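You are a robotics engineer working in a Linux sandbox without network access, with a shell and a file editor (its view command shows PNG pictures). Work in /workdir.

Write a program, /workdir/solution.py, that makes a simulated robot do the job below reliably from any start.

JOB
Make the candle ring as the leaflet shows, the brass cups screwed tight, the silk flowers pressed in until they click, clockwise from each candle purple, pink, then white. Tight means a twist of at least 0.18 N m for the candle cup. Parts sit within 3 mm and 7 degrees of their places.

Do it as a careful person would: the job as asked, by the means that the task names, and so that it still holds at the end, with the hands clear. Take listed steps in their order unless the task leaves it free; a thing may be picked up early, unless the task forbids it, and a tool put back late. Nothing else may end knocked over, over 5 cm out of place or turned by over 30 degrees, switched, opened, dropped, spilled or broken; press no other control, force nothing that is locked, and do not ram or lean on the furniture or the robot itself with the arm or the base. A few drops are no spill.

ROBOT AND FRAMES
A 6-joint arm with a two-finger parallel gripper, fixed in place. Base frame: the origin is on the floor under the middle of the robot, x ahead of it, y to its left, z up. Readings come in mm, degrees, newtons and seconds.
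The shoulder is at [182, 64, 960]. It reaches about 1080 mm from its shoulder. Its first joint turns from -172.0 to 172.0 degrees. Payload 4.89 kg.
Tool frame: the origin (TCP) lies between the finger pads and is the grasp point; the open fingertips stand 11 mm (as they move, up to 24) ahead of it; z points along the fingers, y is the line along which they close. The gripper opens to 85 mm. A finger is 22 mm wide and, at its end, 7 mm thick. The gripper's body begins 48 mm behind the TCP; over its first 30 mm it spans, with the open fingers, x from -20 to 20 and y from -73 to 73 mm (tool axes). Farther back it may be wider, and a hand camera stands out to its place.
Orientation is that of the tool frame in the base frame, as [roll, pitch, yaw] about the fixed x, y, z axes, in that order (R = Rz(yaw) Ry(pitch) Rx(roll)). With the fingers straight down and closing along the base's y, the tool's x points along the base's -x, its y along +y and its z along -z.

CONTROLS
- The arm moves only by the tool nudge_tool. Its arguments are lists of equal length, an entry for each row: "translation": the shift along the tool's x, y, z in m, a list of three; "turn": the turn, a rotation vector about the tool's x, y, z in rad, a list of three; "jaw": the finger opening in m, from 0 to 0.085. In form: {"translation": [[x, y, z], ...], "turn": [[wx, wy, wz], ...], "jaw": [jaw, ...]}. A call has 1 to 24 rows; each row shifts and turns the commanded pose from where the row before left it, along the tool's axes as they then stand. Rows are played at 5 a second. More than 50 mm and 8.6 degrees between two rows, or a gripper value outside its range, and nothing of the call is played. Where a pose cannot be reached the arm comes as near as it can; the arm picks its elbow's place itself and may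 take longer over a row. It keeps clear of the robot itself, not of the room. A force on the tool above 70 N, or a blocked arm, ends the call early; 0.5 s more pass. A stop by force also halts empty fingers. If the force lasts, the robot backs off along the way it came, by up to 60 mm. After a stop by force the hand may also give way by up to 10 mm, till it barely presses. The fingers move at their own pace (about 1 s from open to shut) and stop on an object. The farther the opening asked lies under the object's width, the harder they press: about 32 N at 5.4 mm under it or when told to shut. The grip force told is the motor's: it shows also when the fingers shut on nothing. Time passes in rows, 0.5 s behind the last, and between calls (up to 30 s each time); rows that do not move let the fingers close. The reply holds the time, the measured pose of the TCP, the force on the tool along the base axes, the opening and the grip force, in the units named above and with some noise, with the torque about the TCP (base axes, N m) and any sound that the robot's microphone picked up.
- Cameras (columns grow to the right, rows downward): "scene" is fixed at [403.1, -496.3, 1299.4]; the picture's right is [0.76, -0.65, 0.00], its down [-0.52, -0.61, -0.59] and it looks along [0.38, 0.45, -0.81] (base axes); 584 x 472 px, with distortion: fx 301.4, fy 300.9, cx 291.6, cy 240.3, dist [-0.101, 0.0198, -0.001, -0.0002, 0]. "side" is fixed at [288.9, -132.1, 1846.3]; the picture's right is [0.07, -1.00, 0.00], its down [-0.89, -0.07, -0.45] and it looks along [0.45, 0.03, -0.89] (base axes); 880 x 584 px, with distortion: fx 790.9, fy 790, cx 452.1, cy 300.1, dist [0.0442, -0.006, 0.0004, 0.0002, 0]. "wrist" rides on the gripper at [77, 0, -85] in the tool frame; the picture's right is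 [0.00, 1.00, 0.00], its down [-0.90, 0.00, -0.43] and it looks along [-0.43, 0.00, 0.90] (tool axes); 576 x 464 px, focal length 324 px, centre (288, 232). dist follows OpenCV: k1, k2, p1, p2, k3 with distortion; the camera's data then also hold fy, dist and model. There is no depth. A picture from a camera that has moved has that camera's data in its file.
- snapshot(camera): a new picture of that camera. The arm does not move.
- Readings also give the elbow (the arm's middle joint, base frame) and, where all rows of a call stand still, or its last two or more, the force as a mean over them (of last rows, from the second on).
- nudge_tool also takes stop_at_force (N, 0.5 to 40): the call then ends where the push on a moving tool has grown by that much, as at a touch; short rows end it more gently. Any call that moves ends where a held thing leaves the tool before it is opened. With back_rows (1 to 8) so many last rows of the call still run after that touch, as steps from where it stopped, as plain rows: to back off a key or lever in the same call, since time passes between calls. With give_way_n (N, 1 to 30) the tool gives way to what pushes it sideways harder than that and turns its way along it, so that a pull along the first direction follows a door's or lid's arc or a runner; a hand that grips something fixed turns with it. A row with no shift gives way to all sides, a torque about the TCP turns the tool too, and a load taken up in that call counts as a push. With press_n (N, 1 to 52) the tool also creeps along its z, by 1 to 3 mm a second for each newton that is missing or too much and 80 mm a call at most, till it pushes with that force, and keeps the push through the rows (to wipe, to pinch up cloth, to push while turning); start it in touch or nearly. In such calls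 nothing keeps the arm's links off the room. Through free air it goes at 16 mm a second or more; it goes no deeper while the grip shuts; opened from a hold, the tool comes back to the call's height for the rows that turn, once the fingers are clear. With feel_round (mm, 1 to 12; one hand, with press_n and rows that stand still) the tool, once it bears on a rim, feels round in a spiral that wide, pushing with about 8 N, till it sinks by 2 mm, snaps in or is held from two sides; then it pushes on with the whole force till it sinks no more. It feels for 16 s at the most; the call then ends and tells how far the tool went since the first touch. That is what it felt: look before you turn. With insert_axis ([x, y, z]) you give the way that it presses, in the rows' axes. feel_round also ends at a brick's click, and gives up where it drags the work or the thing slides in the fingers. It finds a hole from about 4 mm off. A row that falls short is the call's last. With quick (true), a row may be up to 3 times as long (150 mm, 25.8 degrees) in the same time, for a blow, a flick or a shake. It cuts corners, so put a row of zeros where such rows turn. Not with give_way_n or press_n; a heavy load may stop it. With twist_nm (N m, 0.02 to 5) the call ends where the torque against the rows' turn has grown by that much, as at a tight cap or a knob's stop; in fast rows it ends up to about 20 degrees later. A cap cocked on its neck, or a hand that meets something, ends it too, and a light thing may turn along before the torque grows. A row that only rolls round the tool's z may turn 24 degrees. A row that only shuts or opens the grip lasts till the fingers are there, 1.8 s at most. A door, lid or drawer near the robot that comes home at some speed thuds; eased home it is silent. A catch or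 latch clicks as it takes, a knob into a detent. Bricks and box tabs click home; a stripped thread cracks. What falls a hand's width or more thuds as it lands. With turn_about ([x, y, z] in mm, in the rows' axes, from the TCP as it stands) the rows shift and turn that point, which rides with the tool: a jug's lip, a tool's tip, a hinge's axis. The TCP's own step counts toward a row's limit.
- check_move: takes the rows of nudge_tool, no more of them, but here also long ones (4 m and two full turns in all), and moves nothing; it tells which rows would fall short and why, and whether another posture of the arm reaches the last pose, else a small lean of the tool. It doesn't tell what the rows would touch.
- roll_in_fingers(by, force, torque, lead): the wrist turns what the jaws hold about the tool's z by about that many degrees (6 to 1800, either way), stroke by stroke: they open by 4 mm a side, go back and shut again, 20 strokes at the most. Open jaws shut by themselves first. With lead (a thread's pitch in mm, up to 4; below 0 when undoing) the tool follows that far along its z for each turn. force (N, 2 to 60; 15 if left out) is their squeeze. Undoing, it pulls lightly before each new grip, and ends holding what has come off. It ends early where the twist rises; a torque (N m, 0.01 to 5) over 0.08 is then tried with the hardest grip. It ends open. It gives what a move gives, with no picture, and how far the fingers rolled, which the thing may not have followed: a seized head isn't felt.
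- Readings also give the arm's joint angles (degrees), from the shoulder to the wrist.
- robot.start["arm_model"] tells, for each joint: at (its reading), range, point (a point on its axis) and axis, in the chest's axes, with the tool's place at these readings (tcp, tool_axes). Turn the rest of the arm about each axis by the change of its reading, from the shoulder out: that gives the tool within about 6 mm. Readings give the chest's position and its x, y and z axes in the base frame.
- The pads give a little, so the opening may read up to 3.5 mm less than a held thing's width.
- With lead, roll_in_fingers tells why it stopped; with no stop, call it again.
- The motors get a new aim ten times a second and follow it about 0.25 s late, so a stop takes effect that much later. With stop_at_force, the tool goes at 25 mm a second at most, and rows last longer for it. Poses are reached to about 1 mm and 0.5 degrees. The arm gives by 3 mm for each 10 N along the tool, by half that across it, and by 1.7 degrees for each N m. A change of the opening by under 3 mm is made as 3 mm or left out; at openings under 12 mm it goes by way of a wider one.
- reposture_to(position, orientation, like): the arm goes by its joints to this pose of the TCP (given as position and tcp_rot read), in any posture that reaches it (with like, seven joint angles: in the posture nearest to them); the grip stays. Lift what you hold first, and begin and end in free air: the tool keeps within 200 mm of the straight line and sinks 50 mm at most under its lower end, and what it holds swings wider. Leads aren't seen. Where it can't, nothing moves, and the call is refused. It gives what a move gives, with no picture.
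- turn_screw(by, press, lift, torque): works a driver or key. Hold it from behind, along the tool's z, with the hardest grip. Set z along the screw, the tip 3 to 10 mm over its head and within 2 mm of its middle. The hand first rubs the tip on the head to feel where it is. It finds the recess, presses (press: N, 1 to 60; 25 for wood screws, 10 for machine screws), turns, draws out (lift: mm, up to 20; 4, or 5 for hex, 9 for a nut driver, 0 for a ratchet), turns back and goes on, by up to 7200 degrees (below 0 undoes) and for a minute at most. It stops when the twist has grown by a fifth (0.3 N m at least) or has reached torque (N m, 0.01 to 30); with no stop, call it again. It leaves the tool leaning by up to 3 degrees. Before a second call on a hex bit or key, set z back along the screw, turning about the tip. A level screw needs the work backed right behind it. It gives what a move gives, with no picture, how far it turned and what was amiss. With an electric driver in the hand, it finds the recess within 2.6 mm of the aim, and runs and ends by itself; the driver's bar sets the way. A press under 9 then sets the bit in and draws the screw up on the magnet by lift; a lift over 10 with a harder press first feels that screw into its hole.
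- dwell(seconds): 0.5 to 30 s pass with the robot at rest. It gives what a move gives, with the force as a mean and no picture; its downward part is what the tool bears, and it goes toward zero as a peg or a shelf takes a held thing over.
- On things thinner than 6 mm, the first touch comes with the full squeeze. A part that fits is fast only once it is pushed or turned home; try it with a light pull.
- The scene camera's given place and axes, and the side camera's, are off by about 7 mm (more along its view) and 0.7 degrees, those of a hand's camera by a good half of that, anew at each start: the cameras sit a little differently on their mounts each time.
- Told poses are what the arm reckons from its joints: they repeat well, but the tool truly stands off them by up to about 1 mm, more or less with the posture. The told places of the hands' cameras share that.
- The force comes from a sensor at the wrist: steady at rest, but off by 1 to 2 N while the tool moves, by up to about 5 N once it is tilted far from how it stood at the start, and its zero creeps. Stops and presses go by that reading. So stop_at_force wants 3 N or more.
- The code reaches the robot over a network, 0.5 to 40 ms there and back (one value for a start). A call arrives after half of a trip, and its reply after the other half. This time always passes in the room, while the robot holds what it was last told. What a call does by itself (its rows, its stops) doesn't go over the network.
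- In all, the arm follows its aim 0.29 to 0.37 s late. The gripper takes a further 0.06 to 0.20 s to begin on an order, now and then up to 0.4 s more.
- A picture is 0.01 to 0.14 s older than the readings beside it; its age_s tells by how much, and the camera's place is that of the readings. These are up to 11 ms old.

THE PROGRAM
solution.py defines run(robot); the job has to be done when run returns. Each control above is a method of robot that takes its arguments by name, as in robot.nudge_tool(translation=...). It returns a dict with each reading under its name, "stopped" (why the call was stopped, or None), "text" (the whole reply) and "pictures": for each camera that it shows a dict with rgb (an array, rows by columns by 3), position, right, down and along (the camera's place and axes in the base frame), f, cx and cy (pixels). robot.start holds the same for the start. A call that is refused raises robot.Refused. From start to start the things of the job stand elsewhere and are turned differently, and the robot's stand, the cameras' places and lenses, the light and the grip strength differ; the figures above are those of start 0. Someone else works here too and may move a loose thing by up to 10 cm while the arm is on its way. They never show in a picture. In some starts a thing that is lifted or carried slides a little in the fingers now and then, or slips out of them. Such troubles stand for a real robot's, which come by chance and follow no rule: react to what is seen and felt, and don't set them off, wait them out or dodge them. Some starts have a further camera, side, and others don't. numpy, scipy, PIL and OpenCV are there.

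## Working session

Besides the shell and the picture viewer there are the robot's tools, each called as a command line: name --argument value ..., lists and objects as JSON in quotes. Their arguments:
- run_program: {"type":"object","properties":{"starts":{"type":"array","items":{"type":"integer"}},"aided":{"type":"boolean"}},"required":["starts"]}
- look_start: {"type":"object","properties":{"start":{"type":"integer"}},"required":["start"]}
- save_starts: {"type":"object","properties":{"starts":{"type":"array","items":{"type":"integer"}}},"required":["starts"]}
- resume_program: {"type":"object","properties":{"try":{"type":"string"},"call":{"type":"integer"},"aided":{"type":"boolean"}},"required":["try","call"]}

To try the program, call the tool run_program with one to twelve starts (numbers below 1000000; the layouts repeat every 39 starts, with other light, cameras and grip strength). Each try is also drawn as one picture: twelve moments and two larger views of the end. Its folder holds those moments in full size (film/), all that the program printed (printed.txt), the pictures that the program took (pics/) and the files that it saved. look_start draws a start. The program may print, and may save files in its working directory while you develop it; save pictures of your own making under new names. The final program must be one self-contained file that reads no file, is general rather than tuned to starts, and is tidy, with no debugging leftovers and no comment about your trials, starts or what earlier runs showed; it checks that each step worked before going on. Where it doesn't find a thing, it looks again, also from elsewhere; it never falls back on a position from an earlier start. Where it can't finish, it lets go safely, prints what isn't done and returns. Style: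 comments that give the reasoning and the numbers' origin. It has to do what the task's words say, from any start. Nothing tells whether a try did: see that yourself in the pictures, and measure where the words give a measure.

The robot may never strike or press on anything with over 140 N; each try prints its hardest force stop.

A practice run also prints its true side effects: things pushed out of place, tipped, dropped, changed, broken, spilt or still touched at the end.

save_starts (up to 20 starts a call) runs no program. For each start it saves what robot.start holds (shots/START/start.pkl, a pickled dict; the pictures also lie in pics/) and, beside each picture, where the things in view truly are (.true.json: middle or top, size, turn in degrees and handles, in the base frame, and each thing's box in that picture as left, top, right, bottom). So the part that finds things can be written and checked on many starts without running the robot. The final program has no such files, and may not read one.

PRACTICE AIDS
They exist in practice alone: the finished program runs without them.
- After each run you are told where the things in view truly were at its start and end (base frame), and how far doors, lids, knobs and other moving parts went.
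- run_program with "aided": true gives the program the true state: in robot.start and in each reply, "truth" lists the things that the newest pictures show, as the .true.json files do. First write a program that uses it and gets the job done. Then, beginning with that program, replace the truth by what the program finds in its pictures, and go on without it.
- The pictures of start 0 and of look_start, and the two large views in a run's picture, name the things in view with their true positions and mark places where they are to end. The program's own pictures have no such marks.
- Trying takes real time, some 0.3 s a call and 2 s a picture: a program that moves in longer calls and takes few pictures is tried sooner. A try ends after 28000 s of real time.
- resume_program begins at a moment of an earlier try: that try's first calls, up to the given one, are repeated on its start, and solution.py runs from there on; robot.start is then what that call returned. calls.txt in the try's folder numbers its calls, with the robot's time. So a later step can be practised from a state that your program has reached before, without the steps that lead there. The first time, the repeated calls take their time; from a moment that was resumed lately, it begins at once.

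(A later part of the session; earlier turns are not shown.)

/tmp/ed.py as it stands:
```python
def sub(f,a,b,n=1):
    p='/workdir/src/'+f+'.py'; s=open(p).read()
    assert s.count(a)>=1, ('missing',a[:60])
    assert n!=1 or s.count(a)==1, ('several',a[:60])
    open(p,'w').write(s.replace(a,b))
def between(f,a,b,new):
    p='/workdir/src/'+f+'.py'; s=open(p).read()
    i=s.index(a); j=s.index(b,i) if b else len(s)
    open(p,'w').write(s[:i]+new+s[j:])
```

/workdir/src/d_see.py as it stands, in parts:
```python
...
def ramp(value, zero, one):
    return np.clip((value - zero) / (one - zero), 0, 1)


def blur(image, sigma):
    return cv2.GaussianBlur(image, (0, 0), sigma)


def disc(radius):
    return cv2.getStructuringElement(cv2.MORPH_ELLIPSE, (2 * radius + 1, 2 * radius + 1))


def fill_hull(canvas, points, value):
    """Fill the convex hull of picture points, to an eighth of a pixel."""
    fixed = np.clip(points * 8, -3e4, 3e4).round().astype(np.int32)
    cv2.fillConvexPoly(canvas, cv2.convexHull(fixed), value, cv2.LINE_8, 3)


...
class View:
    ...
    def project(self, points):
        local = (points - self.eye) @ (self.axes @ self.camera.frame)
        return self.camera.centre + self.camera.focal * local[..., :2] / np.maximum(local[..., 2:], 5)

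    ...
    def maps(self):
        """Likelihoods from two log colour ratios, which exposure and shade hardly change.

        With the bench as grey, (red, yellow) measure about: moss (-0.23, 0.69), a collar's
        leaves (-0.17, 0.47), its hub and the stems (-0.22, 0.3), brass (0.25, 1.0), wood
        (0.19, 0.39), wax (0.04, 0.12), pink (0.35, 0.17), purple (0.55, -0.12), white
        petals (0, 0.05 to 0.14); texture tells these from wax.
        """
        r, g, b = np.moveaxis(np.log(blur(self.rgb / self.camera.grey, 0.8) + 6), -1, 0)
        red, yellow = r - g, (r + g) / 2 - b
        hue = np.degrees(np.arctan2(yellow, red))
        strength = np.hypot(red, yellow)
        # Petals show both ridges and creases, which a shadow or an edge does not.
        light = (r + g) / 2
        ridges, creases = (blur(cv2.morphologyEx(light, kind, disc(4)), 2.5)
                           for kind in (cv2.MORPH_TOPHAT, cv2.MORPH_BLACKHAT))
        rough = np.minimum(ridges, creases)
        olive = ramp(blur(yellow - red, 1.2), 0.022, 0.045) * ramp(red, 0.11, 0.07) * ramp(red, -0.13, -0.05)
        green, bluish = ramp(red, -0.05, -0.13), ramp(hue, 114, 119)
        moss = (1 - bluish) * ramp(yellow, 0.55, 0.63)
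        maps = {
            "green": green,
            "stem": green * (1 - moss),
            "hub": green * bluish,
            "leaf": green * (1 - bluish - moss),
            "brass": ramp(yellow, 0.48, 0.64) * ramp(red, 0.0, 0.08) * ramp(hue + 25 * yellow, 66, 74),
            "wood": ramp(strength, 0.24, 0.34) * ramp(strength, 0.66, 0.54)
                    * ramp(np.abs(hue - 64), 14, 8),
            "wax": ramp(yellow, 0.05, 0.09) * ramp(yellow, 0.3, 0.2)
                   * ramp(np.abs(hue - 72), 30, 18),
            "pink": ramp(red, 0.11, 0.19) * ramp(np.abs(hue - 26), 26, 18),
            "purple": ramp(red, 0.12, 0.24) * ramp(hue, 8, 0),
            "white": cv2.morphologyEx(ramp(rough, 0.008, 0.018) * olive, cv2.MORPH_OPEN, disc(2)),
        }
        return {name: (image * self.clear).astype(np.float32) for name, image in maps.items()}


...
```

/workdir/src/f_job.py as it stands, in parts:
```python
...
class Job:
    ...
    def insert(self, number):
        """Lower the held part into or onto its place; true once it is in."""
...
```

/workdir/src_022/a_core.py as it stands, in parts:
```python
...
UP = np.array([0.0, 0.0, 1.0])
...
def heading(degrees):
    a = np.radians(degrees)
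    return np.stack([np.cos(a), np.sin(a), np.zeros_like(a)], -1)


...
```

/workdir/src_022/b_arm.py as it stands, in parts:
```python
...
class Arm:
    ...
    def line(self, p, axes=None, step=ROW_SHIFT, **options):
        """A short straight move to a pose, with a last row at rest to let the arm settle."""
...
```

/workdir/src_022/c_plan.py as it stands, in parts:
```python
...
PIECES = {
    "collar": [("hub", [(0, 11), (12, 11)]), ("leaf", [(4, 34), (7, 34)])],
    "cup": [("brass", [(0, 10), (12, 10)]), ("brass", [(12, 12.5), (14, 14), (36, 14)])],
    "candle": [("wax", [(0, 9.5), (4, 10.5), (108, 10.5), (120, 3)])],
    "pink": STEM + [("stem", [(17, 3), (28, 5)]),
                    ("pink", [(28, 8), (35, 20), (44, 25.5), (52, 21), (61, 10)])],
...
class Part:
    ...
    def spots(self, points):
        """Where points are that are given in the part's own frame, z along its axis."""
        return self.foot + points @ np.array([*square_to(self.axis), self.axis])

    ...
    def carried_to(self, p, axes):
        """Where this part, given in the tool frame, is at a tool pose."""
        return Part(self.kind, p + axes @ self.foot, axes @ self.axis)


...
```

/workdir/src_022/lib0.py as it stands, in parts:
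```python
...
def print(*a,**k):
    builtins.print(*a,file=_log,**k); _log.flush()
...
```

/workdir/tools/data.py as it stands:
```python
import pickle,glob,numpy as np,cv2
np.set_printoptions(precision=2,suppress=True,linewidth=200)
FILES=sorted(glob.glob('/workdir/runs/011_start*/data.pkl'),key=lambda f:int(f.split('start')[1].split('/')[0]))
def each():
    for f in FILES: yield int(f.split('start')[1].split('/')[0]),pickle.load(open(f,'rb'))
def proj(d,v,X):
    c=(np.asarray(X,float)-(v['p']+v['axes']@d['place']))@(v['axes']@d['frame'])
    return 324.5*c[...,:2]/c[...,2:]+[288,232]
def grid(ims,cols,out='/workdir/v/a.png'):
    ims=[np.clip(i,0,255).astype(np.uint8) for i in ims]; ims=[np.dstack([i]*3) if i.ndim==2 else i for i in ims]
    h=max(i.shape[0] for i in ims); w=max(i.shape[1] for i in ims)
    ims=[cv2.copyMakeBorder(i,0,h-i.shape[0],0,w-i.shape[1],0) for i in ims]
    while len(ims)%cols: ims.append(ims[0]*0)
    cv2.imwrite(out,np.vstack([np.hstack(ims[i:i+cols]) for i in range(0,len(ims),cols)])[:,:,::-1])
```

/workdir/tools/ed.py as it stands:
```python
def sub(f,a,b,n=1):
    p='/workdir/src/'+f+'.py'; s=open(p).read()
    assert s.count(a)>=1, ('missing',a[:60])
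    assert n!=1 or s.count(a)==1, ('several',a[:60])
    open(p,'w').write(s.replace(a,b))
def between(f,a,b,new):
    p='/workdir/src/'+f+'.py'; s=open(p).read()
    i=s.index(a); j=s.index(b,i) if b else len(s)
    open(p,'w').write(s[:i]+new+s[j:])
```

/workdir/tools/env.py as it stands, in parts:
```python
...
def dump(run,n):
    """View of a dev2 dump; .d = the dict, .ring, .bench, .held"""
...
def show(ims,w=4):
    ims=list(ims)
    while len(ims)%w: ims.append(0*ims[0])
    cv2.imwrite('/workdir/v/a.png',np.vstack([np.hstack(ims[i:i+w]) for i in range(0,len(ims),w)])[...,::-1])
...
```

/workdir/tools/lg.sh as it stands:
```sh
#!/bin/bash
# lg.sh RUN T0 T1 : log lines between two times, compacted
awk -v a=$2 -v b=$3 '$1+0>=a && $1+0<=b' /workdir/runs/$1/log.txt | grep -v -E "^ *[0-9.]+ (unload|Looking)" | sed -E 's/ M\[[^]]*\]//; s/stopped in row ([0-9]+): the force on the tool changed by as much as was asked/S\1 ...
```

View /workdir/v/a.png

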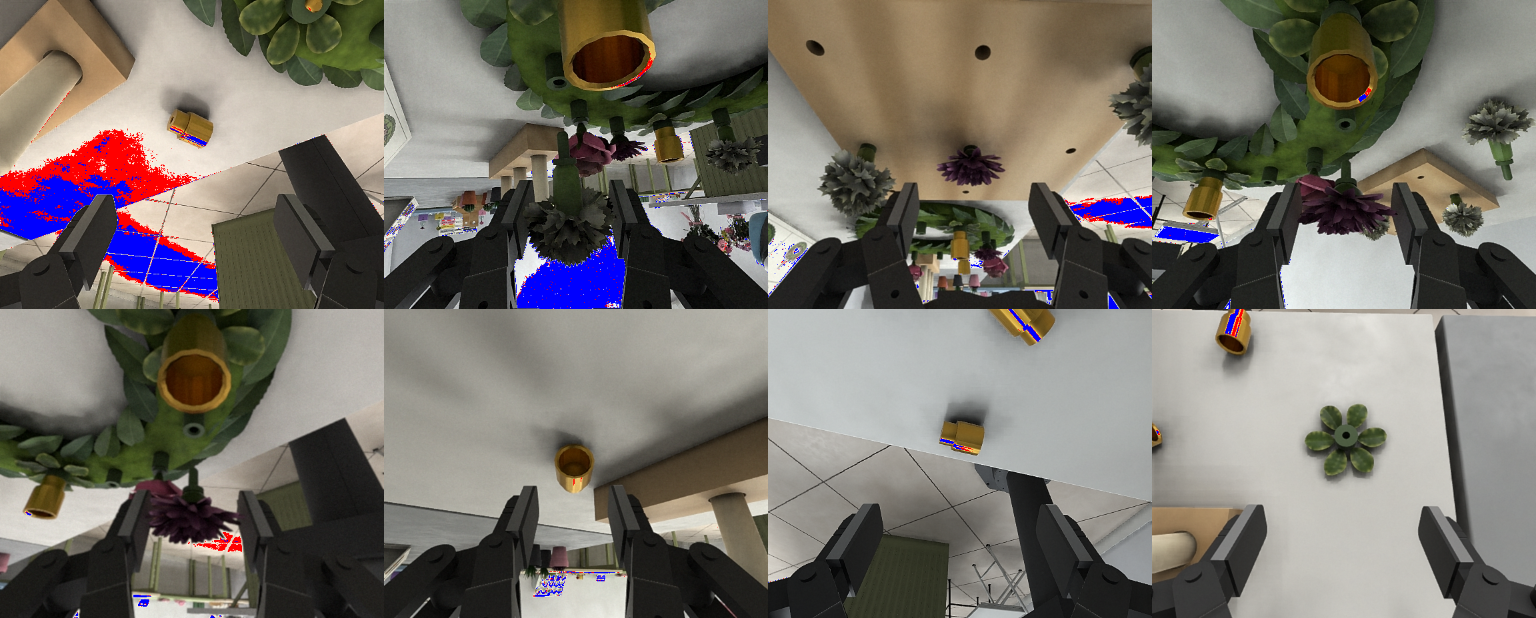

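```bash
cd /workdir && cat > /tmp/a.py <<'E'
exec(open('/workdir/tools/env.py').read())
import glob,os
S={'pink':[],'purple':[]}
for d in sorted(glob.glob('/workdir/runs/023_*')+glob.glob('/workdir/runs/015_*')+glob.glob('/workdir/runs/014_*')):
    run=os.path.basename(d)
    for f in sorted(glob.glob(d+'/v*.pkl'))[20::3]:
        v=dump(run,int(f[-7:-4]))
        if v.bench is None: continue
        parts=[p for p in v.bench.parts+v.ring.parts() if p.kind in S]
        if v.held is not None and v.held.kind in S: parts.append(v.held.carried_to(v.p,v.axes))
        if not parts: continue
        r,g,b=np.moveaxis(np.log(blur(v.rgb/v.camera.grey,0.8)+6),-1,0); red,yel=r-g,(r+g)/2-b
        masks=[]
        for p in parts:
            m=np.zeros(v.shape,np.uint8)
            if (p.middle-v.eye)@(v.axes@v.camera.frame)[:,2]>40:
                pts=np.vstack([r_*heading(np.arange(0,360,20))+h*UP for h,r_ in PIECES[p.kind][-1][1]]); fill_hull(m,v.project(p.spots(pts)),1)
            masks.append(m)
        for p,m in zip(parts,masks):
            other=sum((o for q,o in zip(parts,masks) if q.kind!=p.kind),0*m)
            ok=(m>0)&(cv2.dilate(other,disc(6))==0)&(v.clear>0)&(red>0.14)&(np.degrees(np.arctan2(yel,red))<50)
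            if ok.sum()>100:
                x=np.c_[red[ok],yel[ok],r[ok]]; S[p.kind].append(x[np.random.randint(len(x),size=200)])
S={k:np.vstack(x) for k,x in S.items()}; pickle.dump(S,open('/tmp/pp.pkl','wb'))
ims=[]
for f,rng in ((lambda x:(np.degrees(np.arctan2(x[:,1],x[:,0])),x[:,2]),[[-40,50],[2,5.6]]),(lambda x:(x[:,1],x[:,0]),[[-.4,.5],[0,1.0]])):
    H=[np.histogram2d(*f(S[k]),bins=90,range=rng)[0].T[::-1] for k in S]; H=[np.sqrt(h/h.max())*255 for h in H]
    im=cv2.resize(np.dstack([H[0],H[1],H[1]]).astype(np.uint8),(630,630),interpolation=0); ims.append(im)
cv2.line(ims[0],(280,0),(280,630),(255,255,0),1); cv2.line(ims[1],(280,0),(280,630),(255,255,0),1)
show(ims,2)
for k,x in S.items(): print(k,len(x),np.percentile(x[:,2],[5,25,50,75,95]))
E
python /tmp/a.py
```

```text
pink 216800 [3.66 4.1  4.38 4.63 4.91]
purple 217200 [3.   3.5  3.83 4.12 4.49]
```

View /workdir/v/a.png

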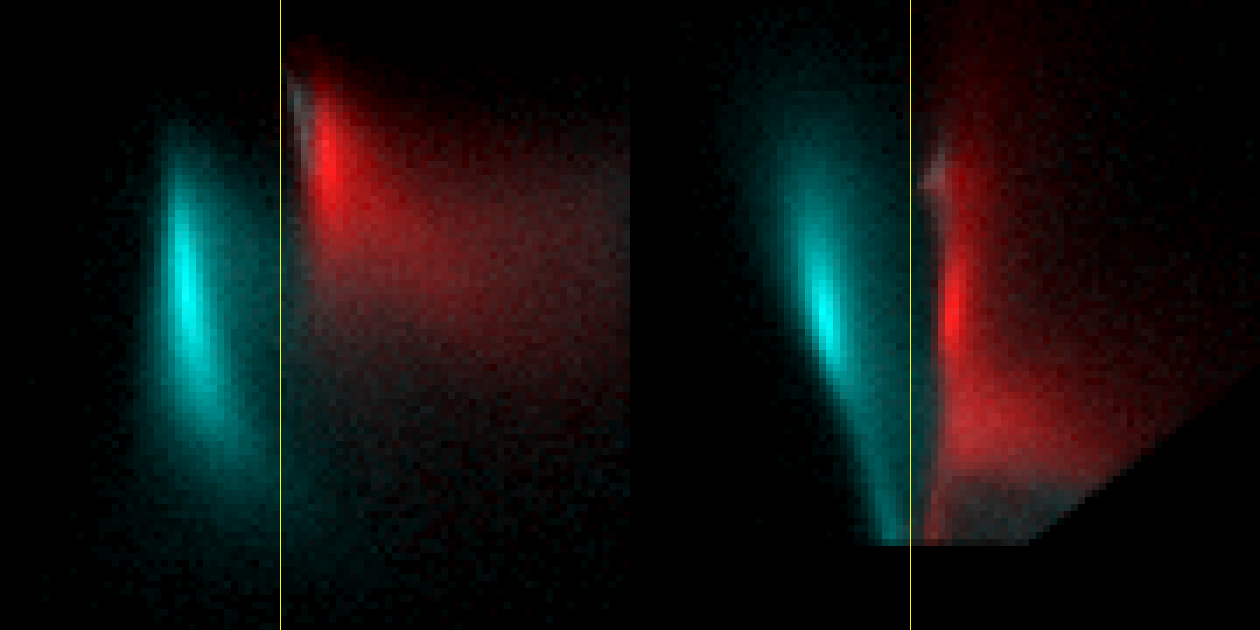

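```bash
cd /workdir && cat > /tmp/e.py <<'E'
import sys; sys.path.insert(0,'/workdir/tools')
from ed import *
sub('d_see','''        moss = (1 - bluish) * ramp(yellow, 0.55, 0.63)
''','''        moss = (1 - bluish) * ramp(yellow, 0.55, 0.63)
        # Pink and purple part at a hue of about 0; in deep shade both look warmer.
        rosy = ramp(hue - np.interp(r, (3.0, 4.0, 4.8), (8, 0, -4)), -2, 2)
        # Wax is the brightest thing here, and loses its tint where it is overexposed.
        glare = ramp(blur(self.rgb.max(-1), 0.8).astype(float), 243, 250)
''')
sub('d_see','''            "wax": ramp(yellow, 0.05, 0.09) * ramp(yellow, 0.3, 0.2)
                   * ramp(np.abs(hue - 72), 30, 18),
            "pink": ramp(red, 0.11, 0.19) * ramp(np.abs(hue - 26), 26, 18),
            "purple": ramp(red, 0.12, 0.24) * ramp(hue, 8, 0),
''','''            "wax": np.maximum(ramp(yellow, 0.05, 0.09) * ramp(np.abs(hue - 72), 30, 18), glare)
                   * ramp(yellow, 0.3, 0.2),
            "pink": ramp(red, 0.11, 0.19) * ramp(hue, 52, 44) * rosy,
            "purple": ramp(red, 0.12, 0.24) * (1 - rosy),
''')
sub('d_see','''wax (0.04, 0.12), pink (0.35, 0.17), purple (0.55, -0.12), white''','''wax (0.04, 0.12), pink (0.45, 0.07), purple (0.5, -0.12), white''')
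E
python /tmp/e.py; for s in 71 72 70 73 39; do echo "== $s"; grep -E "white" runs/023_start$s/log.txt | grep -E "inspect|regrasp|Looking|pick|put_down|insert" | grep -v "Looking again: no room" | sed -E 's/\(\[[^)]*\)//; s/-> None//; s/held.*//' | cut -c1-170 | tr -s ' ' | head -24; done
```

```text
== 71
1193.3 inspect (<white [ 598.9 -306.3 745.1] t0.0 y0>) -> <white [ 598.9 -306.8 745.1] t0.0 y0> V107 
1207.3 pick (<white [ 598.9 -306.8 745.1] t0.0 y0> <G sl30 w52>) w51.2 
1243.3 inspect (<white [ 513.5 -608.8 797.9] t145.0 y-108>) -> <white [ 513.9 -606. 796.9] t142.5 y-105> V112 
1243.3 regrasp (<white [ 513.9 -606. 796.9] t142.5 y-105> <white [550.8 -40.5 763.1] t0.0 y0> ) -> (<G sl96 w12> <white [ 508.9 -582.9 740.8] t58.0 y0>) [1.8s]
1268.2 pick (<white [ 513.9 -606. 796.9] t142.5 y-105> <G sl96 w12>) w12.4 
1281.4 put_down (<white [ 508.9 -582.9 740.8] t58.0 y0>) -> <white [ 508.8 -582.8 742.1] t58.4 y-1> 
1289.2 inspect (<white [ 508.8 -582.8 742.1] t58.4 y-1>) -> <white [ 521.4 -583.8 775.3] t106.2 y-6> V115 
1289.2 regrasp (<white [ 521.4 -583.8 775.3] t106.2 y-6> <white [550.8 -40.5 763.1] t0.0 y0> ) -> (<G sl96 w12> <white [ 508.9 -582.9 740.8] t58.0 y0>) [1.8s]
1303.5 pick (<white [ 521.4 -583.8 775.3] t106.2 y-6> <G sl96 w12>) w12.4 
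1314.2 put_down (<white [ 508.9 -582.9 740.8] t58.0 y0>) -> <white [ 509.2 -582.7 742.6] t58.2 y-0> 
1322.0 inspect (<white [ 509.2 -582.7 742.6] t58.2 y-0>) -> <white [ 521.4 -582.3 775.3] t106.2 y0> V118 
1340.6 pick (<white [ 521.4 -582.3 775.3] t106.2 y0> <G sl54 w52>) w48.0 
1376.7 inspect (<white [ 756.9 -478.5 797.9] t145.0 y-34>) -> <white [ 757.7 -480.2 795.4] t143.8 y-32> V123 
1376.7 ! regrasp (<white [ 757.7 -480.2 795.4] t143.8 y-32> <white [751.1 -43. 763.1] t0.0 y0> ) no room to take the white
1427.6 inspect (<white [ 754.6 -479.7 795.9] t140.0 y-28>) -> <white [ 757.6 -479.5 796.9] t142.5 y-37> V132 
1427.6 ! regrasp (<white [ 757.6 -479.5 796.9] t142.5 y-37> <white [751.3 -41.6 763.1] t0.0 y0> ) no room to take the white
1475.9 inspect (<white [ 756.1 -479. 795.9] t140.0 y-32>) -> <white [ 756.7 -480.6 797.3] t143.8 y-31> V141 
1475.9 ! regrasp (<white [ 756.7 -480.6 797.3] t143.8 y-31> <white [750.8 -42. 763.1] t0.0 y0> ) no room to take the white
1524.7 inspect (<white [ 755.2 -477.9 795.9] t140.0 y-34>) -> <white [ 757.1 -479.6 797.3] t143.8 y-34> V150 
1524.7 ! regrasp (<white [ 757.1 -479.6 797.3] t143.8 y-34> <white [750.5 -41.7 763.1] t0.0 y0> ) no room to take the white
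1574.9 inspect (<white [ 756.8 -478.9 797.9] t145.0 y-32>) -> <white [ 757. -479.8 796.9] t142.5 y-34> V159 
1574.9 ! regrasp (<white [ 757. -479.8 796.9] t142.5 y-34> <white [751.4 -42.2 763.1] t0.0 y0> ) no room to take the white
1623.3 inspect (<white [ 754.3 -479.5 795.9] t140.0 y-28>) -> <white [ 757. -480. 797.3] t143.8 y-34> V168 
1623.3 ! regrasp (<white [ 757. -480. 797.3] t143.8 y-34> <white [751.1 -42. 763.1] t0.0 y0> ) no room to take the white
== 72
1302.1 inspect (<white [ 538.4 -218. 745.6] t0.0 y0>) -> <white [ 537.4 -217.5 745.6] t0.0 y0> V110 
1321.7 pick (<white [ 537.4 -217.5 745.6] t0.0 y0> <G sl30 w52>) w48.9 
1355.6 inspect (<white [ 720.4 -218.2 798.4] t145.0 y-34>) -> <white [ 722.8 -215.6 797.4] t142.5 y-40> V115 
1355.6 regrasp (<white [ 722.8 -215.6 797.4] t142.5 y-40> <white [498.9 56.9 763.6] t0.0 y0> ) -> (<G sl90 w12> <white [ 682.2 -365.2 741.3] t58.0 y0>) [2.3s]
1376.1 pick (<white [ 722.8 -215.6 797.4] t142.5 y-40> <G sl90 w12>) w12.0 
1388.6 put_down (<white [ 682.2 -365.2 741.3] t58.0 y0>) -> <white [ 682.1 -365.4 742.7] t57.8 y0> 
1396.9 inspect (<white [ 682.1 -365.4 742.7] t57.8 y0>) -> <white [ 681.2 -366.3 743.3] t63.0 y0> V118 
1417.3 pick (<white [ 681.2 -366.3 743.3] t63.0 y0> <G sl30 w52>) w48.4 
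1449.4 inspect (<white [ 597. -506.1 798.4] t145.0 y-60>) -> <white [ 598.7 -505.1 796.5] t145.0 y-67> V123 
1449.4 ! regrasp (<white [ 598.7 -505.1 796.5] t145.0 y-67> <white [698.2 57.4 763.6] t0.0 y0> ) no room to take the white
1500.3 inspect (<white [ 596.9 -506.4 798.4] t145.0 y-60>) -> <white [ 598.3 -504.3 797.8] t143.8 y-65> V132 
1500.3 ! regrasp (<white [ 598.3 -504.3 797.8] t143.8 y-65> <white [698.5 57.3 763.6] t0.0 y0> ) no room to take the white
1548.3 inspect (<white [ 599.9 -503.3 796.4] t140.0 y-72>) -> <white [ 598.6 -504. 798.4] t145.0 y-66> V141 
1548.3 ! regrasp (<white [ 598.6 -504. 798.4] t145.0 y-66> <white [699.1 57.2 763.6] t0.0 y0> ) no room to take the white
1597.0 inspect (<white [ 595.1 -505.8 798.4] t145.0 y-58>) -> <white [ 598.7 -504.2 798.4] t145.0 y-66> V150 
1597.0 ! regrasp (<white [ 598.7 -504.2 798.4] t145.0 y-66> <white [698.8 57. 763.6] t0.0 y0> ) no room to take the white
1646.1 inspect (<white [ 599.6 -503.1 796.4] t140.0 y-72>) -> <white [ 597.5 -504.1 798.4] t145.0 y-65> V159 
1646.1 ! regrasp (<white [ 597.5 -504.1 798.4] t145.0 y-65> <white [698.8 56.7 763.6] t0.0 y0> ) no room to take the white
1693.6 inspect (<white [ 596.2 -505.4 796.4] t140.0 y-62>) -> <white [ 598.5 -503.9 797.4] t142.5 y-66> V168 
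1693.6 ! regrasp (<white [ 598.5 -503.9 797.4] t142.5 y-66> <white [698.9 56.9 763.6] t0.0 y0> ) no room to take the white
1742.3 inspect (<white [ 597.5 -506. 798.4] t145.0 y-60>) -> <white [ 597.4 -503.9 797.8] t143.8 y-65> V177 
1742.3 ! regrasp (<white [ 597.4 -503.9 797.8] t143.8 y-65> <white [698.9 57.5 763.6] t0.0 y0> ) no room to take the white
1790.7 inspect (<white [ 597.1 -506.7 798.4] t145.0 y-60>) -> <white [ 598.7 -503.6 797.8] t143.8 y-67> V186 
1790.7 ! regrasp (<white [ 598.7 -503.6 797.8] t143.8 y-67> <white [698.7 56.9 763.6] t0.0 y0> ) no room to take the white
== 70
1271.0 inspect (<white [ 722.2 -236.6 798.9] t145.0 y168>) -> <white [ 723.8 -237. 797.9] t142.5 y169> V99 
1271.0 regrasp (<white [ 723.8 -237. 797.9] t142.5 y169> <white [ 610.8 -118.5 764.1] t0.0 y0> ) -> (<G sl90 w12> <white [ 706.7 -338.5 741.8] t58.0 y0>) [2.4s]
1289.4 pick (<white [ 723.8 -237. 797.9] t142.5 y169> <G sl90 w12>) w12.5 
1303.9 put_down (<white [ 706.7 -338.5 741.8] t58.0 y0>) -> <white [ 706.1 -338.9 745.2] t57.8 y-0> 
1311.8 inspect (<white [ 706.1 -338.9 745.2] t57.8 y-0>) -> <white [ 717.6 -335.7 773.7] t102.5 y24> V102 
1311.8 regrasp (<white [ 717.6 -335.7 773.7] t102.5 y24> <white [ 610.8 -118.5 764.1] t0.0 y0> ) -> (<G sl-96 w12> <white [ 706.7 -338.5 741.8] t58.0 y0>) [2.5s]
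1338.3 pick (<white [ 717.6 -335.7 773.7] t102.5 y24> <G sl-96 w12>) w12.8 
1348.9 put_down (<white [ 706.7 -338.5 741.8] t58.0 y0>) -> <white [ 707.4 -338.8 742.4] t57.8 y0> 
1356.4 inspect (<white [ 707.4 -338.8 742.4] t57.8 y0>) -> <white [ 706.3 -339.3 742.5] t61.3 y6> V105 
1374.7 pick (<white [ 706.3 -339.3 742.5] t61.3 y6> <G sl30 w52>) w48.8 
1400.4 inspect (<white [ 825.6 -258.3 806.3] t160.0 y-74>) -> <white [ 845.4 -250.5 796.9] t140.0 y-120> V110 
1400.4 regrasp (<white [ 845.4 -250.5 796.9] t140.0 y-120> <white [504.9 50.4 764.1] t0.0 y0> ) -> (<G sl-96 w12> <white [ 719.8 -248.7 741.8] t58.0 y0>) [2.2s]
1415.9 pick (<white [ 845.4 -250.5 796.9] t140.0 y-120> <G sl-96 w12>) w12.5 
1431.7 put_down (<white [ 719.8 -248.7 741.8] t58.0 y0>) -> <white [ 720.2 -249.2 745.9] t57.9 y0> 
1439.5 inspect (<white [ 720.2 -249.2 745.9] t57.9 y0>) -> <white [ 731.6 -244.7 781. ] t113.8 y24> V113 
1439.5 regrasp (<white [ 731.6 -244.7 781. ] t113.8 y24> <white [504.9 50.4 764.1] t0.0 y0> ) -> (<G sl90 w52> <white [ 719.8 -233.7 741.8] t58.0 y0>) [2.3s]
1460.3 pick (<white [ 731.6 -244.7 781. ] t113.8 y24> <G sl90 w52>) w49.2 
1470.9 put_down (<white [ 719.8 -233.7 741.8] t58.0 y0>) -> <white [ 719.7 -233.4 746.5] t58.2 y0> 
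1478.2 inspect (<white [ 719.7 -233.4 746.5] t58.2 y0>) -> <white [ 719.9 -238.1 742.8] t61.8 y2> V116 
1497.9 pick (<white [ 719.9 -238.1 742.8] t61.8 y2> <G sl30 w52>) w48.5 
1532.2 inspect (<white [ 837. -385.7 798.9] t145.0 y4>) -> <white [ 836. -392.4 796.9] t140.0 y16> V121 
1532.2 regrasp (<white [ 836. -392.4 796.9] t140.0 y16> <white [706.5 57.6 764.1] t0.0 y0> ) -> (<G sl-120 w52> <white [533.7 268.6 741.8] t58.0 y-90>) [4.7s]
1554.8 pick (<white [ 836. -392.4 796.9] t140.0 y16> <G sl-120 w52>) w50.0 
1573.2 put_down (<white [533.7 268.6 741.8] t58.0 y-90>) -> <white [534.7 268.5 742.7] t58.1 y-90> 
== 73
1332.5 inspect (<white [ 638.7 -313.5 746.1] t0.0 y0>) -> <white [ 638.7 -313.5 746.1] t0.0 y0> V105 
1352.0 pick (<white [ 638.7 -313.5 746.1] t0.0 y0> <G sl30 w52>) w51.3 
1384.6 inspect (<white [ 721.7 -393.5 746.1] t0.0 y0>) -> <white [ 722.2 -393.5 746.1] t0.0 y0> V110 
1400.6 pick (<white [ 722.2 -393.5 746.1] t0.0 y0> <G sl30 w52>) w51.3 
1452.1 inspect (<white [ 793.8 -595.8 801.9] t150.0 y-6>) -> <white [ 791.1 -598.3 798.9] t145.0 y3> V115 
1452.1 regrasp (<white [ 791.1 -598.3 798.9] t145.0 y3> <white [802.3 -48.7 764.1] t0.0 y0> ) -> (<G sl-108 w12> <white [594.7 246.9 741.8] t58.0 y60>) [4.2s]
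1473.8 pick (<white [ 791.1 -598.3 798.9] t145.0 y3> <G sl-108 w12>) w12.2 
1473.8 ! put_down (<white [594.7 246.9 741.8] t58.0 y60>) no room to set the white down
1515.6 inspect (<white [ 790.4 -595.5 798.9] t145.0 y0>) -> <white [ 790.8 -598.2 798.3] t143.8 y5> V125 
1515.6 regrasp (<white [ 790.8 -598.2 798.3] t143.8 y5> <white [803.4 -48. 764.1] t0.0 y0> ) -> (<G sl-108 w12> <white [582.5 132.3 741.8] t58.0 y-30>) [4.6s]
1539.9 pick (<white [ 790.8 -598.2 798.3] t143.8 y5> <G sl-108 w12>) w12.2 
1557.2 put_down (<white [582.5 132.3 741.8] t58.0 y-30>) -> <white [581.3 130.9 743.9] t57.9 y-30> 
1564.5 inspect (<white [581.3 130.9 743.9] t57.9 y-30>) -> <white [588. 123.3 772.8] t101.2 y-25> V128 
1564.5 regrasp (<white [588. 123.3 772.8] t101.2 y-25> <white [803.4 -48. 764.1] t0.0 y0> ) -> (<G sl90 w12> <white [595.9 82.5 741.8] t58.0 y60>) [2.5s]
1583.8 pick (<white [588. 123.3 772.8] t101.2 y-25> <G sl90 w12>) w12.2 
1596.1 put_down (<white [595.9 82.5 741.8] t58.0 y60>) -> <white [595.6 82.3 743.3] t58.1 y60> 
1604.0 inspect (<white [595.6 82.3 743.3] t58.1 y60>) -> <white [602.8 92. 774.1] t109.2 y63> V131 
1604.0 regrasp (<white [602.8 92. 774.1] t109.2 y63> <white [803.4 -48. 764.1] t0.0 y0> ) -> (<G sl96 w12> <white [577.6 129. 741.8] t58.0 y0>) [2.4s]
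1621.8 pick (<white [602.8 92. 774.1] t109.2 y63> <G sl96 w12>) w12.9 
1633.0 put_down (<white [577.6 129. 741.8] t58.0 y0>) -> <white [578.3 128.8 745.8] t58.1 y0> 
1641.3 inspect (<white [578.3 128.8 745.8] t58.1 y0>) -> <white [635.3 92.2 798.9] t145.0 y50> V134 
1641.3 regrasp (<white [635.3 92.2 798.9] t145.0 y50> <white [803.4 -48. 764.1] t0.0 y0> ) -> (<G sl96 w12> <white [582.5 132.3 741.8] t58.0 y-30>) [3.1s]
1662.9 pick (<white [635.3 92.2 798.9] t145.0 y50> <G sl96 w12>) w12.5 
1675.7 put_down (<white [582.5 132.3 741.8] t58.0 y-30>) -> <white [583. 131.8 745.1] t58.0 y-30> 
== 39
1151.7 inspect (<white [ 701.5 -272.4 745.2] t0.0 y0>) -> <white [ 703.5 -271.9 745.2] t0.0 y0> V89 
1166.6 pick (<white [ 703.5 -271.9 745.2] t0.0 y0> <G sl30 w52>) w48.0 
1194.1 inspect (<white [ 658.8 -510.5 796. ] t140.0 y112>) -> <white [ 653.7 -513.4 793.6] t135.0 y100> V94 
1194.1 regrasp (<white [ 653.7 -513.4 793.6] t135.0 y100> <white [ 653.7 -107.5 763.2] t0.0 y0> ) -> (<G sl96 w12> <white [629.5 165. 740.9] t58.0 y0>) [2.5s]
1211.0 pick (<white [ 653.7 -513.4 793.6] t135.0 y100> <G sl96 w12>) w12.8 
1223.7 put_down (<white [629.5 165. 740.9] t58.0 y0>) -> <white [628.3 164.4 744.4] t58.2 y0> 
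1231.7 inspect (<white [628.3 164.4 744.4] t58.2 y0>) -> <white [638. 162.2 770.4] t99.2 y-20> V97 
1231.7 regrasp (<white [638. 162.2 770.4] t99.2 y-20> <white [ 653.7 -107.5 763.2] t0.0 y0> ) -> (<G sl96 w12> <white [629.5 165. 740.9] t58.0 y0>) [2.6s]
1253.2 pick (<white [638. 162.2 770.4] t99.2 y-20> <G sl96 w12>) w12.4 
1263.8 put_down (<white [629.5 165. 740.9] t58.0 y0>) -> <white [630.3 165.5 741.9] t57.6 y-0> 
1271.9 inspect (<white [630.3 165.5 741.9] t57.6 y-0>) -> <white [639.4 161.3 769.5] t98.0 y8> V100 
1271.9 regrasp (<white [639.4 161.3 769.5] t98.0 y8> <white [ 653.7 -107.5 763.2] t0.0 y0> ) -> (<G sl96 w12> <white [629.5 165. 740.9] t58.0 y0>) [2.5s]
1287.8 pick (<white [639.4 161.3 769.5] t98.0 y8> <G sl96 w12>) w12.0 
1298.3 put_down (<white [629.5 165. 740.9] t58.0 y0>) -> <white [629.9 165.6 741.1] t58.2 y-0> 
1306.5 inspect (<white [629.9 165.6 741.1] t58.2 y-0>) -> <white [629.8 165.4 742.5] t62.5 y0> V103 
1321.1 pick (<white [629.8 165.4 742.5] t62.5 y0> <G sl48 w52>) w47.2 
1352.5 inspect (<white [ 879.2 -410.3 801. ] t150.0 y20>) -> <white [ 880. -414.1 797. ] t142.5 y26> V108 
1352.5 regrasp (<white [ 880. -414.1 797. ] t142.5 y26> <white [761.6 59.6 763.2] t0.0 y0> ) -> (<G sl-102 w12> <white [ 857.8 -286.8 740.9] t58.0 y60>) [4.7s]
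1371.2 pick (<white [ 880. -414.1 797. ] t142.5 y26> <G sl-102 w12>) w12.4 
1383.3 put_down (<white [ 857.8 -286.8 740.9] t58.0 y60>) -> <white [ 857.9 -287.4 742.9] t58.3 y60> 
1390.5 inspect (<white [ 857.9 -287.4 742.9] t58.3 y60>) -> <white [ 868.2 -281.2 771.4] t100.5 y60> V111 
1390.5 regrasp (<white [ 868.2 -281.2 771.4] t100.5 y60> <white [761.6 59.6 763.2] t0.0 y0> ) -> (<G sl96 w12> <white [629.6 164.8 740.9] t58.0 y0>) [2.3s]
1409.2 pick (<white [ 868.2 -281.2 771.4] t100.5 y60> <G sl96 w12>) w12.0 
1421.5 put_down (<white [629.6 164.8 740.9] t58.0 y0>) -> <white [630.9 165.5 742. ] t58.2 y-0> 
```

```bash
cd /workdir && grep -H -B3 -E "press_home" runs/01[45]_*/log.txt runs/023_*/log.txt | sed -E 's/ M\[[^]]*\]//; s/runs.//; s/.log.txt//' | cut -c1-230 | tr -s ' ' | head -30; echo; cat runs/01[45]_*/log.txt runs/023_*/log.txt | grep -E "feel_for_hole \(3 15" | sed -E 's/ M\[[^]]*\]//; s/.*None//' | cut -c1-200 | tr -s ' ' | awk '{print}' | sed -E 's/the tool went since the first touch/went/; s/\[[ 0-9.-]+\] F/F/' | head -40; cat runs/023_*/log.txt | grep -E "pick \(<(pink|purple|white)" | grep -o -E "G sl-?[0-9]+ w[0-9]+" | sort | uniq -c
```

```text
023_start49-1058.8 feel_for_hole (3 15) -> None [753.5 -10.1 811.5] F[2.8, 0.1, 2.5] w52.1 ['the tool went since the first touch: [-2.3, -4.0, -13.5]', 'stopped in row 2: it sank and bears again, or is held from two sides'] 
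023_start49-1058.8 insert (10) -> True 
023_start49-1059.8 unload () -> None [753.6 -10.2 812.3] F[1.7, 0.1, 1.7] w52.1 [] 
023_start49:1075.5 ! press_home (<pink [758.4 -0.3 763.6] t0.0 y0>) the pink flower did not click
--
023_start52-1256.8 unload () -> None [538.9 6.8 818. ] F[-1.1, 0.0, -0.2] w50.4 [] 
023_start52-1273.0 reply [536.5 -0.4 858.3] F[-1.0, 0.6, 0.0] w0.0 ['heard: snap', 'stopped in row 22: the force on the tool changed by as much as was asked']
023_start52-1273.0 touch ([ -0. -0. -23.8] 15 1.00) -> True [536.5 -0.4 858.3] F[-1.0, 0.6, 0.0] w0.0 ['heard: snap', 'stopped in row 22: the force on the tool changed by as much as was asked'] 
023_start52:1274.4 press_home (<white [536.1 -0.5 763.3] t0.0 y0>) -> None 
--
023_start73-1423.1 unload () -> None [608.1 -43.8 815.8] F[-1.0, 0.4, 1.6] w51.3 [] 
023_start73-1440.1 reply [604.6 -49.4 859.3] F[0.5, 0.7, 2.5] w0.0 ['heard: snap', 'stopped in row 23: the force on the tool changed by as much as was asked']
023_start73-1440.1 touch ([ -0. -0. -24.2] 15 1.00) -> True [604.6 -49.4 859.3] F[0.5, 0.7, 2.5] w0.0 ['heard: snap', 'stopped in row 23: the force on the tool changed by as much as was asked'] 
023_start73:1441.5 press_home (<white [603.1 -49.4 764.1] t0.0 y0>) -> None 
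--
023_start74-1244.7 unload () -> None [ 689.1 -175.9 816.8] F[1.7, -1.0, -1.0] w47.1 [] 
023_start74-1261.7 reply [ 693.7 -174.7 858.6] F[-1.0, 0.0, 0.1] w0.0 ['heard: snap', 'stopped in row 23: the force on the tool changed by as much as was asked']
023_start74-1261.7 touch ([ -0. -0. -22.9] 15 1.00) -> True [ 693.7 -174.7 858.6] F[-1.0, 0.0, 0.1] w0.0 ['heard: snap', 'stopped in row 23: the force on the tool changed by as much as was asked'] 
023_start74:1263.2 press_home (<white [ 693.1 -175. 763.5] t0.0 y0>) -> None 
--
023_start77-1409.3 unload () -> None [721.8 52.1 817.8] F[0.4, 2.3, 3.1] w48.8 [] 
023_start77-1426.2 reply [720.7 62.1 857.9] F[0.4, -0.1, 2.7] w0.0 ['heard: snap', 'stopped in row 23: the force on the tool changed by as much as was asked']
023_start77-1426.2 touch ([ -0. -0. -24.1] 15 1.00) -> True [720.7 62.1 857.9] F[0.4, -0.1, 2.7] w0.0 ['heard: snap', 'stopped in row 23: the force on the tool changed by as much as was asked'] 
023_start77:1427.6 press_home (<white [720.3 61.4 762.8] t0.0 y0>) -> None 

 F[-2.1, -0.7, 5.3] w52.0 ['went: [0.5, 0.3, -12.7]', 'heard: snap', 'stopped in row 2: it sank and bears again, or is held from two sides'] 
 F[0.0, -0.4, 1.2] w53.2 ['went: [0.3, -0.2, -0.8]', 'heard: snap', 'stopped in row 2: it sank and bears again, or is held from two sides'] 
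 F[-0.2, -1.2, 0.5] w50.4 ['went: [-0.2, 1.6, -0.9]', 'heard: snap', 'stopped in row 2: it sank and bears again, or is held from two sides'] 
 F[2.3, 0.4, 0.0] w54.4 ['went: [0.8, -0.2, -0.5]', 'heard: snap', 'stopped in row 2: it sank and bears again, or is held from two sides'] 
 F[-0.3, 0.3, 2.2] w54.4 ['went: [-0.9, -0.3, -0.8]', 'heard: snap', 'stopped in row 2: it sank and bears again, or is held from two sides'] 
 F[-0.8, -0.1, 1.6] w55.2 ['went: [0.6, 0.4, -0.9]', 'heard: snap', 'stopped in row 2: it sank and bears again, or is held from two sides'] 
 F[1.1, 0.6, 1.8] w47.5 ['went: [1.1, 1.1, -0.2]', 'heard: snap', 'stopped in row 2: it sank and bears again, or is held from two sides'] 
 F[-1.0, -0.3, 0.2] w48.4 ['went: [-0.8, -0.5, -0.6]', 'heard: snap', 'stopped in row 2: it sank and bears again, or is held from two sides'] 
 F[1.7, 0.5, 1.1] w49.2 ['went: [0.7, -0.1, -0.1]', 'heard: snap', 'stopped in row 2: it sank and bears again, or is held from two sides'] 
 F[0.5, -1.0, -2.0] w50.0 ['went: [0.9, 0.6, -0.7]', 'heard: snap', 'stopped in row 2: it sank and bears again, or is held from two sides'] 
 F[-0.3, -0.8, -1.6] w52.8 ['went: [-0.4, 0.4, -0.6]', 'heard: snap', 'stopped in row 2: it sank and bears again, or is held from two sides'] 
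 F[0.6, -0.6, -2.2] w51.6 ['went: [1.3, 0.5, -0.3]', 'heard: snap', 'stopped in row 2: it sank and bears again, or is held from two sides'] 
 F[-1.9, -2.8, 0.1] w50.8 ['went: [0.0, -0.6, -0.4]', 'heard: snap', 'stopped in row 2: it sank and bears again, or is held from two sides'] 
 F[0.5, 0.5, -0.2] w54.8 ['went: [-0.8, -1.8, -1.3]', 'heard: snap', 'stopped in row 2: it sank and bears again, or is held from two sides'] 
 F[1.3, 0.1, -0.8] w52.8 ['went: [0.8, 0.2, -0.8]', 'heard: snap', 'stopped in row 2: it sank and bears again, or is held from two sides'] 
 F[-0.5, -0.1, -0.5] w50.0 ['went: [0.1, -0.8, -1.0]', 'heard: snap', 'stopped in row 2: it sank and bears again, or is held from two sides'] 
 F[0.2, -1.9, -0.6] w48.0 ['went: [0.1, -0.3, -1.0]', 'heard: snap', 'stopped in row 2: it sank and bears again, or is held from two sides'] 
 F[-0.4, 0.6, 5.0] w48.8 ['went: [-1.4, 0.6, -1.3]', 'heard: snap', 'stopped in row 2: it sank and bears again, or is held from two sides'] 
 F[0.9, 1.9, 2.9] w50.4 ['went: [1.1, -0.3, -0.6]', 'heard: snap', 'stopped in row 2: it sank and bears again, or is held from two sides'] 
 F[2.7, 1.8, 4.2] w49.2 ['went: [0.9, -1.0, -11.5]', 'heard: snap', 'stopped in row 2: it sank and bears again, or is held from two sides'] 
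 F[-2.7, -1.9, -1.3] w49.2 ['went: [0.0, -0.6, -1.1]', 'heard: snap', 'stopped in row 2: it sank and bears again, or is held from two sides'] 
 F[1.1, 1.0, 4.3] w51.7 ['went: [0.0, -0.7, -0.7]', 'heard: snap', 'stopped in row 2: it sank and bears again, or is held from two sides'] 
 F[-3.7, -1.0, 2.3] w54.3 ['went: [-1.2, 0.5, -1.4]', 'heard: snap', 'stopped in row 2: it sank and bears again, or is held from two sides'] 
 F[0.0, 1.2, -0.9] w52.8 ['went: [1.2, 0.4, -0.9]', 'heard: snap', 'stopped in row 2: it sank and bears again, or is held from two sides'] 
 F[-0.1, 2.1, 1.2] w47.1 ['went: [0.2, -0.6, -1.0]', 'heard: snap', 'stopped in row 2: it sank and bears again, or is held from two sides'] 
 F[1.1, 2.9, 5.5] w48.8 ['went: [-0.4, -1.3, -12.5]', 'heard: snap', 'stopped in row 2: it sank and bears again, or is held from two sides'] 
 F[1.0, 3.4, 5.0] w48.8 ['went: [0.4, -0.4, -0.9]', 'heard: snap', 'stopped in row 2: it sank and bears again, or is held from two sides'] 
 F[0.2, -0.5, 1.3] w49.9 ['went: [0.8, 0.1, -0.9]', 'heard: snap', 'stopped in row 2: it sank and bears again, or is held from two sides'] 
 F[2.9, 1.6, 0.8] w48.8 ['went: [1.5, 0.1, -12.3]', 'heard: snap', 'stopped in row 2: it sank and bears again, or is held from two sides'] 
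 F[1.0, 0.1, 1.4] w48.4 ['went: [0.4, 0.2, -1.0]', 'heard: snap', 'stopped in row 2: it sank and bears again, or is held from two sides'] 
 F[1.0, 0.9, 1.2] w55.0 ['went: [0.6, -0.3, -0.9]', 'heard: snap', 'stopped in row 2: it sank and bears again, or is held from two sides'] 
 F[3.4, -1.2, 0.3] w55.0 ['went: [0.4, -0.3, -0.7]', 'heard: snap', 'stopped in row 2: it sank and bears again, or is held from two sides'] 
 F[4.1, -1.4, 1.4] w51.5 ['went: [0.3, -0.3, -12.1]', 'heard: snap', 'stopped in row 2: it sank and bears again, or is held from two sides'] 
 F[2.6, -1.6, 1.7] w46.8 ['went: [0.9, 0.6, -1.7]', 'heard: snap', 'stopped in row 2: it sank and bears again, or is held from two sides'] 
 F[0.9, -0.5, 4.0] w49.1 ['went: [-2.4, -2.7, -12.4]', 'stopped in row 2: it sank and bears again, or is held from two sides'] 
 F[0.7, 0.0, 2.3] w48.8 ['went: [0.3, 0.8, -1.7]', 'heard: snap', 'stopped in row 2: it sank and bears again, or is held from two sides'] 
 F[1.2, -0.5, 1.8] w50.5 ['went: [0.6, -1.8, -12.0]', 'heard: snap', 'stopped in row 2: it sank and bears again, or is held from two sides'] 
 F[3.4, -0.6, 2.2] w51.9 ['went: [1.6, -1.0, -12.7]', 'heard: snap', 'stopped in row 2: it sank and bears again, or is held from two sides'] 
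 F[-0.1, -0.6, 1.7] w56.8 ['went: [-0.6, -1.2, -1.4]', 'heard: snap', 'stopped in row 2: it sank and bears again, or is held from two sides'] 
 F[-3.3, 3.0, 4.0] w54.8 ['went: [-1.2, 0.5, -0.6]', 'heard: snap', 'stopped in row 2: it sank and bears again, or is held from two sides'] 
      2 G sl-102 w12
      2 G sl-108 w12
      1 G sl-110 w52
      1 G sl-120 w52
      9 G sl-96 w12
      1 G sl100 w52
     77 G sl30 w52
      1 G sl36 w52
      2 G sl48 w52
      6 G sl54 w52
     11 G sl90 w12
      1 G sl90 w52
     14 G sl96 w12
```

```bash
cd /workdir && tools/lg.sh 023_start52 1225 1258 250; echo; tools/lg.sh 023_start73 1398 1424 250; echo; tools/lg.sh 023_start74 1218 1246 250; echo;  tools/lg.sh 023_start77 1380 1410 250
```

```text
1228.3 recentre (<white [ 687.2 -356.8 745.3] t0.0 y0> (V99)) -> ([0.52] <white [ 689.7 -355.1 745.3] t0.0 y0>) 
1235.8 pick (<white [ 687.2 -356.8 745.3] t0.0 y0> <G sl30 w52>) w51.2 held <white [21.3 0. 46.9] t150.3 y-180> 
1239.3 track (V100 <white [641.7 -49.3 928.9] t54.7 y60>) -> True [638.1 -54.4] 1.62 
1239.3 gauge () -> 2.49 V100 held [22.3 2.2 46.5] ax [-32.8 -3. -46.9] 
1246.0 hover (<white [536.9 0.2 763.3] t0.0 y0> 46.00 ) -> <S 35.3 [540.9 7.6 814.2] z[-0.3 -0.5 -0.8]> 
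1246.0 track (V101 <white [537.6 -0.1 809. ] t0.4 y107>) -> True [637.5 -54.8] 1.81 
1253.2 touch ([ -0. -0. -27.] 3.50 1.50) -> True [539.8 7.3 826.6] F[-2.2, 1.1, 0.1] w50.4 ['S11'] 
1255.8 reply [539.2 6.7 817.2] F[-1.8, 0.1, 1.4] w50.4 ['went: [-0.8, -0.6, -9.3]', 'stopped in row 2: it sank and bears again, or is held from two sides']
1255.8 feel_for_hole (3 15) [539.2 6.7 817.2] F[-1.8, 0.1, 1.4] w50.4 ['went: [-0.8, -0.6, -9.3]', 'stopped in row 2: it sank and bears again, or is held from two sides'] 
1255.8 insert (7) -> True 

1400.6 pick (<white [ 722.2 -393.5 746.1] t0.0 y0> <G sl30 w52>) w51.3 held <white [22.3 0.2 46.3] t149.6 y-179> 
1403.7 track (V112 <white [ 694.4 -108.5 930.5] t50.6 y44>) -> True [ 703.3 -106.5] 0.29 
1403.7 gauge () -> 0.56 V112 held [22.3 -0.4 46.3] ax [-33.7 0.4 -46.3] 
1410.3 hover (<white [603.4 -49.5 764.1] t0.0 y0> 46.00 ) -> <S 35.5 [608. -41.6 814.6] z[-0.3 -0.5 -0.8]> 
1410.3 track (V113 <white [602.6 -49.8 809.8] t0.1 y-141>) -> True [ 702.9 -106.5] 0.21 
1418.8 touch ([ -0. -0. -27.] 3.50 1.50) -> True [608.2 -41.4 827.5] F[-0.1, 0.1, 0.0] w51.3 ['S11'] 
1422.1 reply [608. -43.8 815.2] F[-1.1, -0.3, 1.4] w51.3 ['went: [-0.2, -1.5, -10.9]', 'stopped in row 2: it sank and bears again, or is held from two sides']
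1422.1 feel_for_hole (3 15) [608. -43.8 815.2] F[-1.1, -0.3, 1.4] w51.3 ['went: [-0.2, -1.5, -10.9]', 'stopped in row 2: it sank and bears again, or is held from two sides'] 
1422.1 insert (7) -> True 

1224.3 pick (<white [ 571.8 -436.3 745.5] t0.0 y0> <G sl30 w52>) w47.1 held <white [22. 0. 46.5] t149.7 y-180> 
1227.6 track (V98 <white [692.6 -51.7 929.4] t50.4 y-75>) -> True [697.7 -60.3] -1.85 
1227.6 gauge () -> 2.21 V98 held [20. -0.6 47.3] ax [-28.2 1.5 -49.8] 
1231.5 hover (<white [ 694. -175.3 763.5] t0.0 y0> 46.00 ) -> <S 42.4 [ 688.1 -175.7 814.5] z[ 0.5 0. -0.9]> 
1231.5 track (V99 <white [ 694.6 -175.4 809.5] t0.3 y172>) -> True [696.4 -60.1] -1.65 
1235.9 touch ([ -0. -0. -27.] 3.50 1.50) -> True [ 688.2 -175.9 826. ] F[1.2, -1.0, -2.3] w47.1 ['S11'] 
1243.6 reply [ 689.2 -176. 816.7] F[1.4, -1.0, 0.5] w47.1 ['went: [1.1, -0.2, 0.6]', 'stopped in row 2: it sank and bears again, or is held from two sides']
1243.6 feel_for_hole (3 15) [ 689.2 -176. 816.7] F[1.4, -1.0, 0.5] w47.1 ['went: [1.1, -0.2, 0.6]', 'stopped in row 2: it sank and bears again, or is held from two sides'] 
1243.6 insert (3) -> True 

1380.0 pick (<white [ 701.8 -297.1 742.5] t63.0 y3> <G sl30 w52>) w48.8 held <white [21.6 -0.1 47.1] t150.1 y180> 
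1384.6 track (V105 <white [613.1 6.2 927.8] t49.7 y0>) -> True [618.8 6.9] -2.19 
1384.6 gauge () -> 1.72 V105 held [23. -0.9 47.8] ax [-33. 0.6 -46.9] 
1389.5 hover (<white [720.5 60.6 762.8] t0.0 y0> 46.00 ) -> <S 38.7 [724.4 52.8 815.1] z[-0.3 0.5 -0.8]> 
1389.5 track (V106 <white [719.9 60.5 808.6] t0.3 y13>) -> True [618.7 7.6] -2.08 
1397.8 touch ([ -0. -0. -27.] 3.50 1.50) -> True [724.7 52.8 827.3] F[0.2, 1.1, 1.2] w48.8 ['S10'] 
1408.3 reply [721.9 52. 816.9] F[0.2, 1.9, 3.7] w48.8 ['went: [-2.7, -0.6, -1.8]', 'stopped in row 2: it sank and bears again, or is held from two sides']
1408.3 feel_for_hole (3 15) [721.9 52. 816.9] F[0.2, 1.9, 3.7] w48.8 ['went: [-2.7, -0.6, -1.8]', 'stopped in row 2: it sank and bears again, or is held from two sides'] 
1408.3 insert (11) -> True 
```

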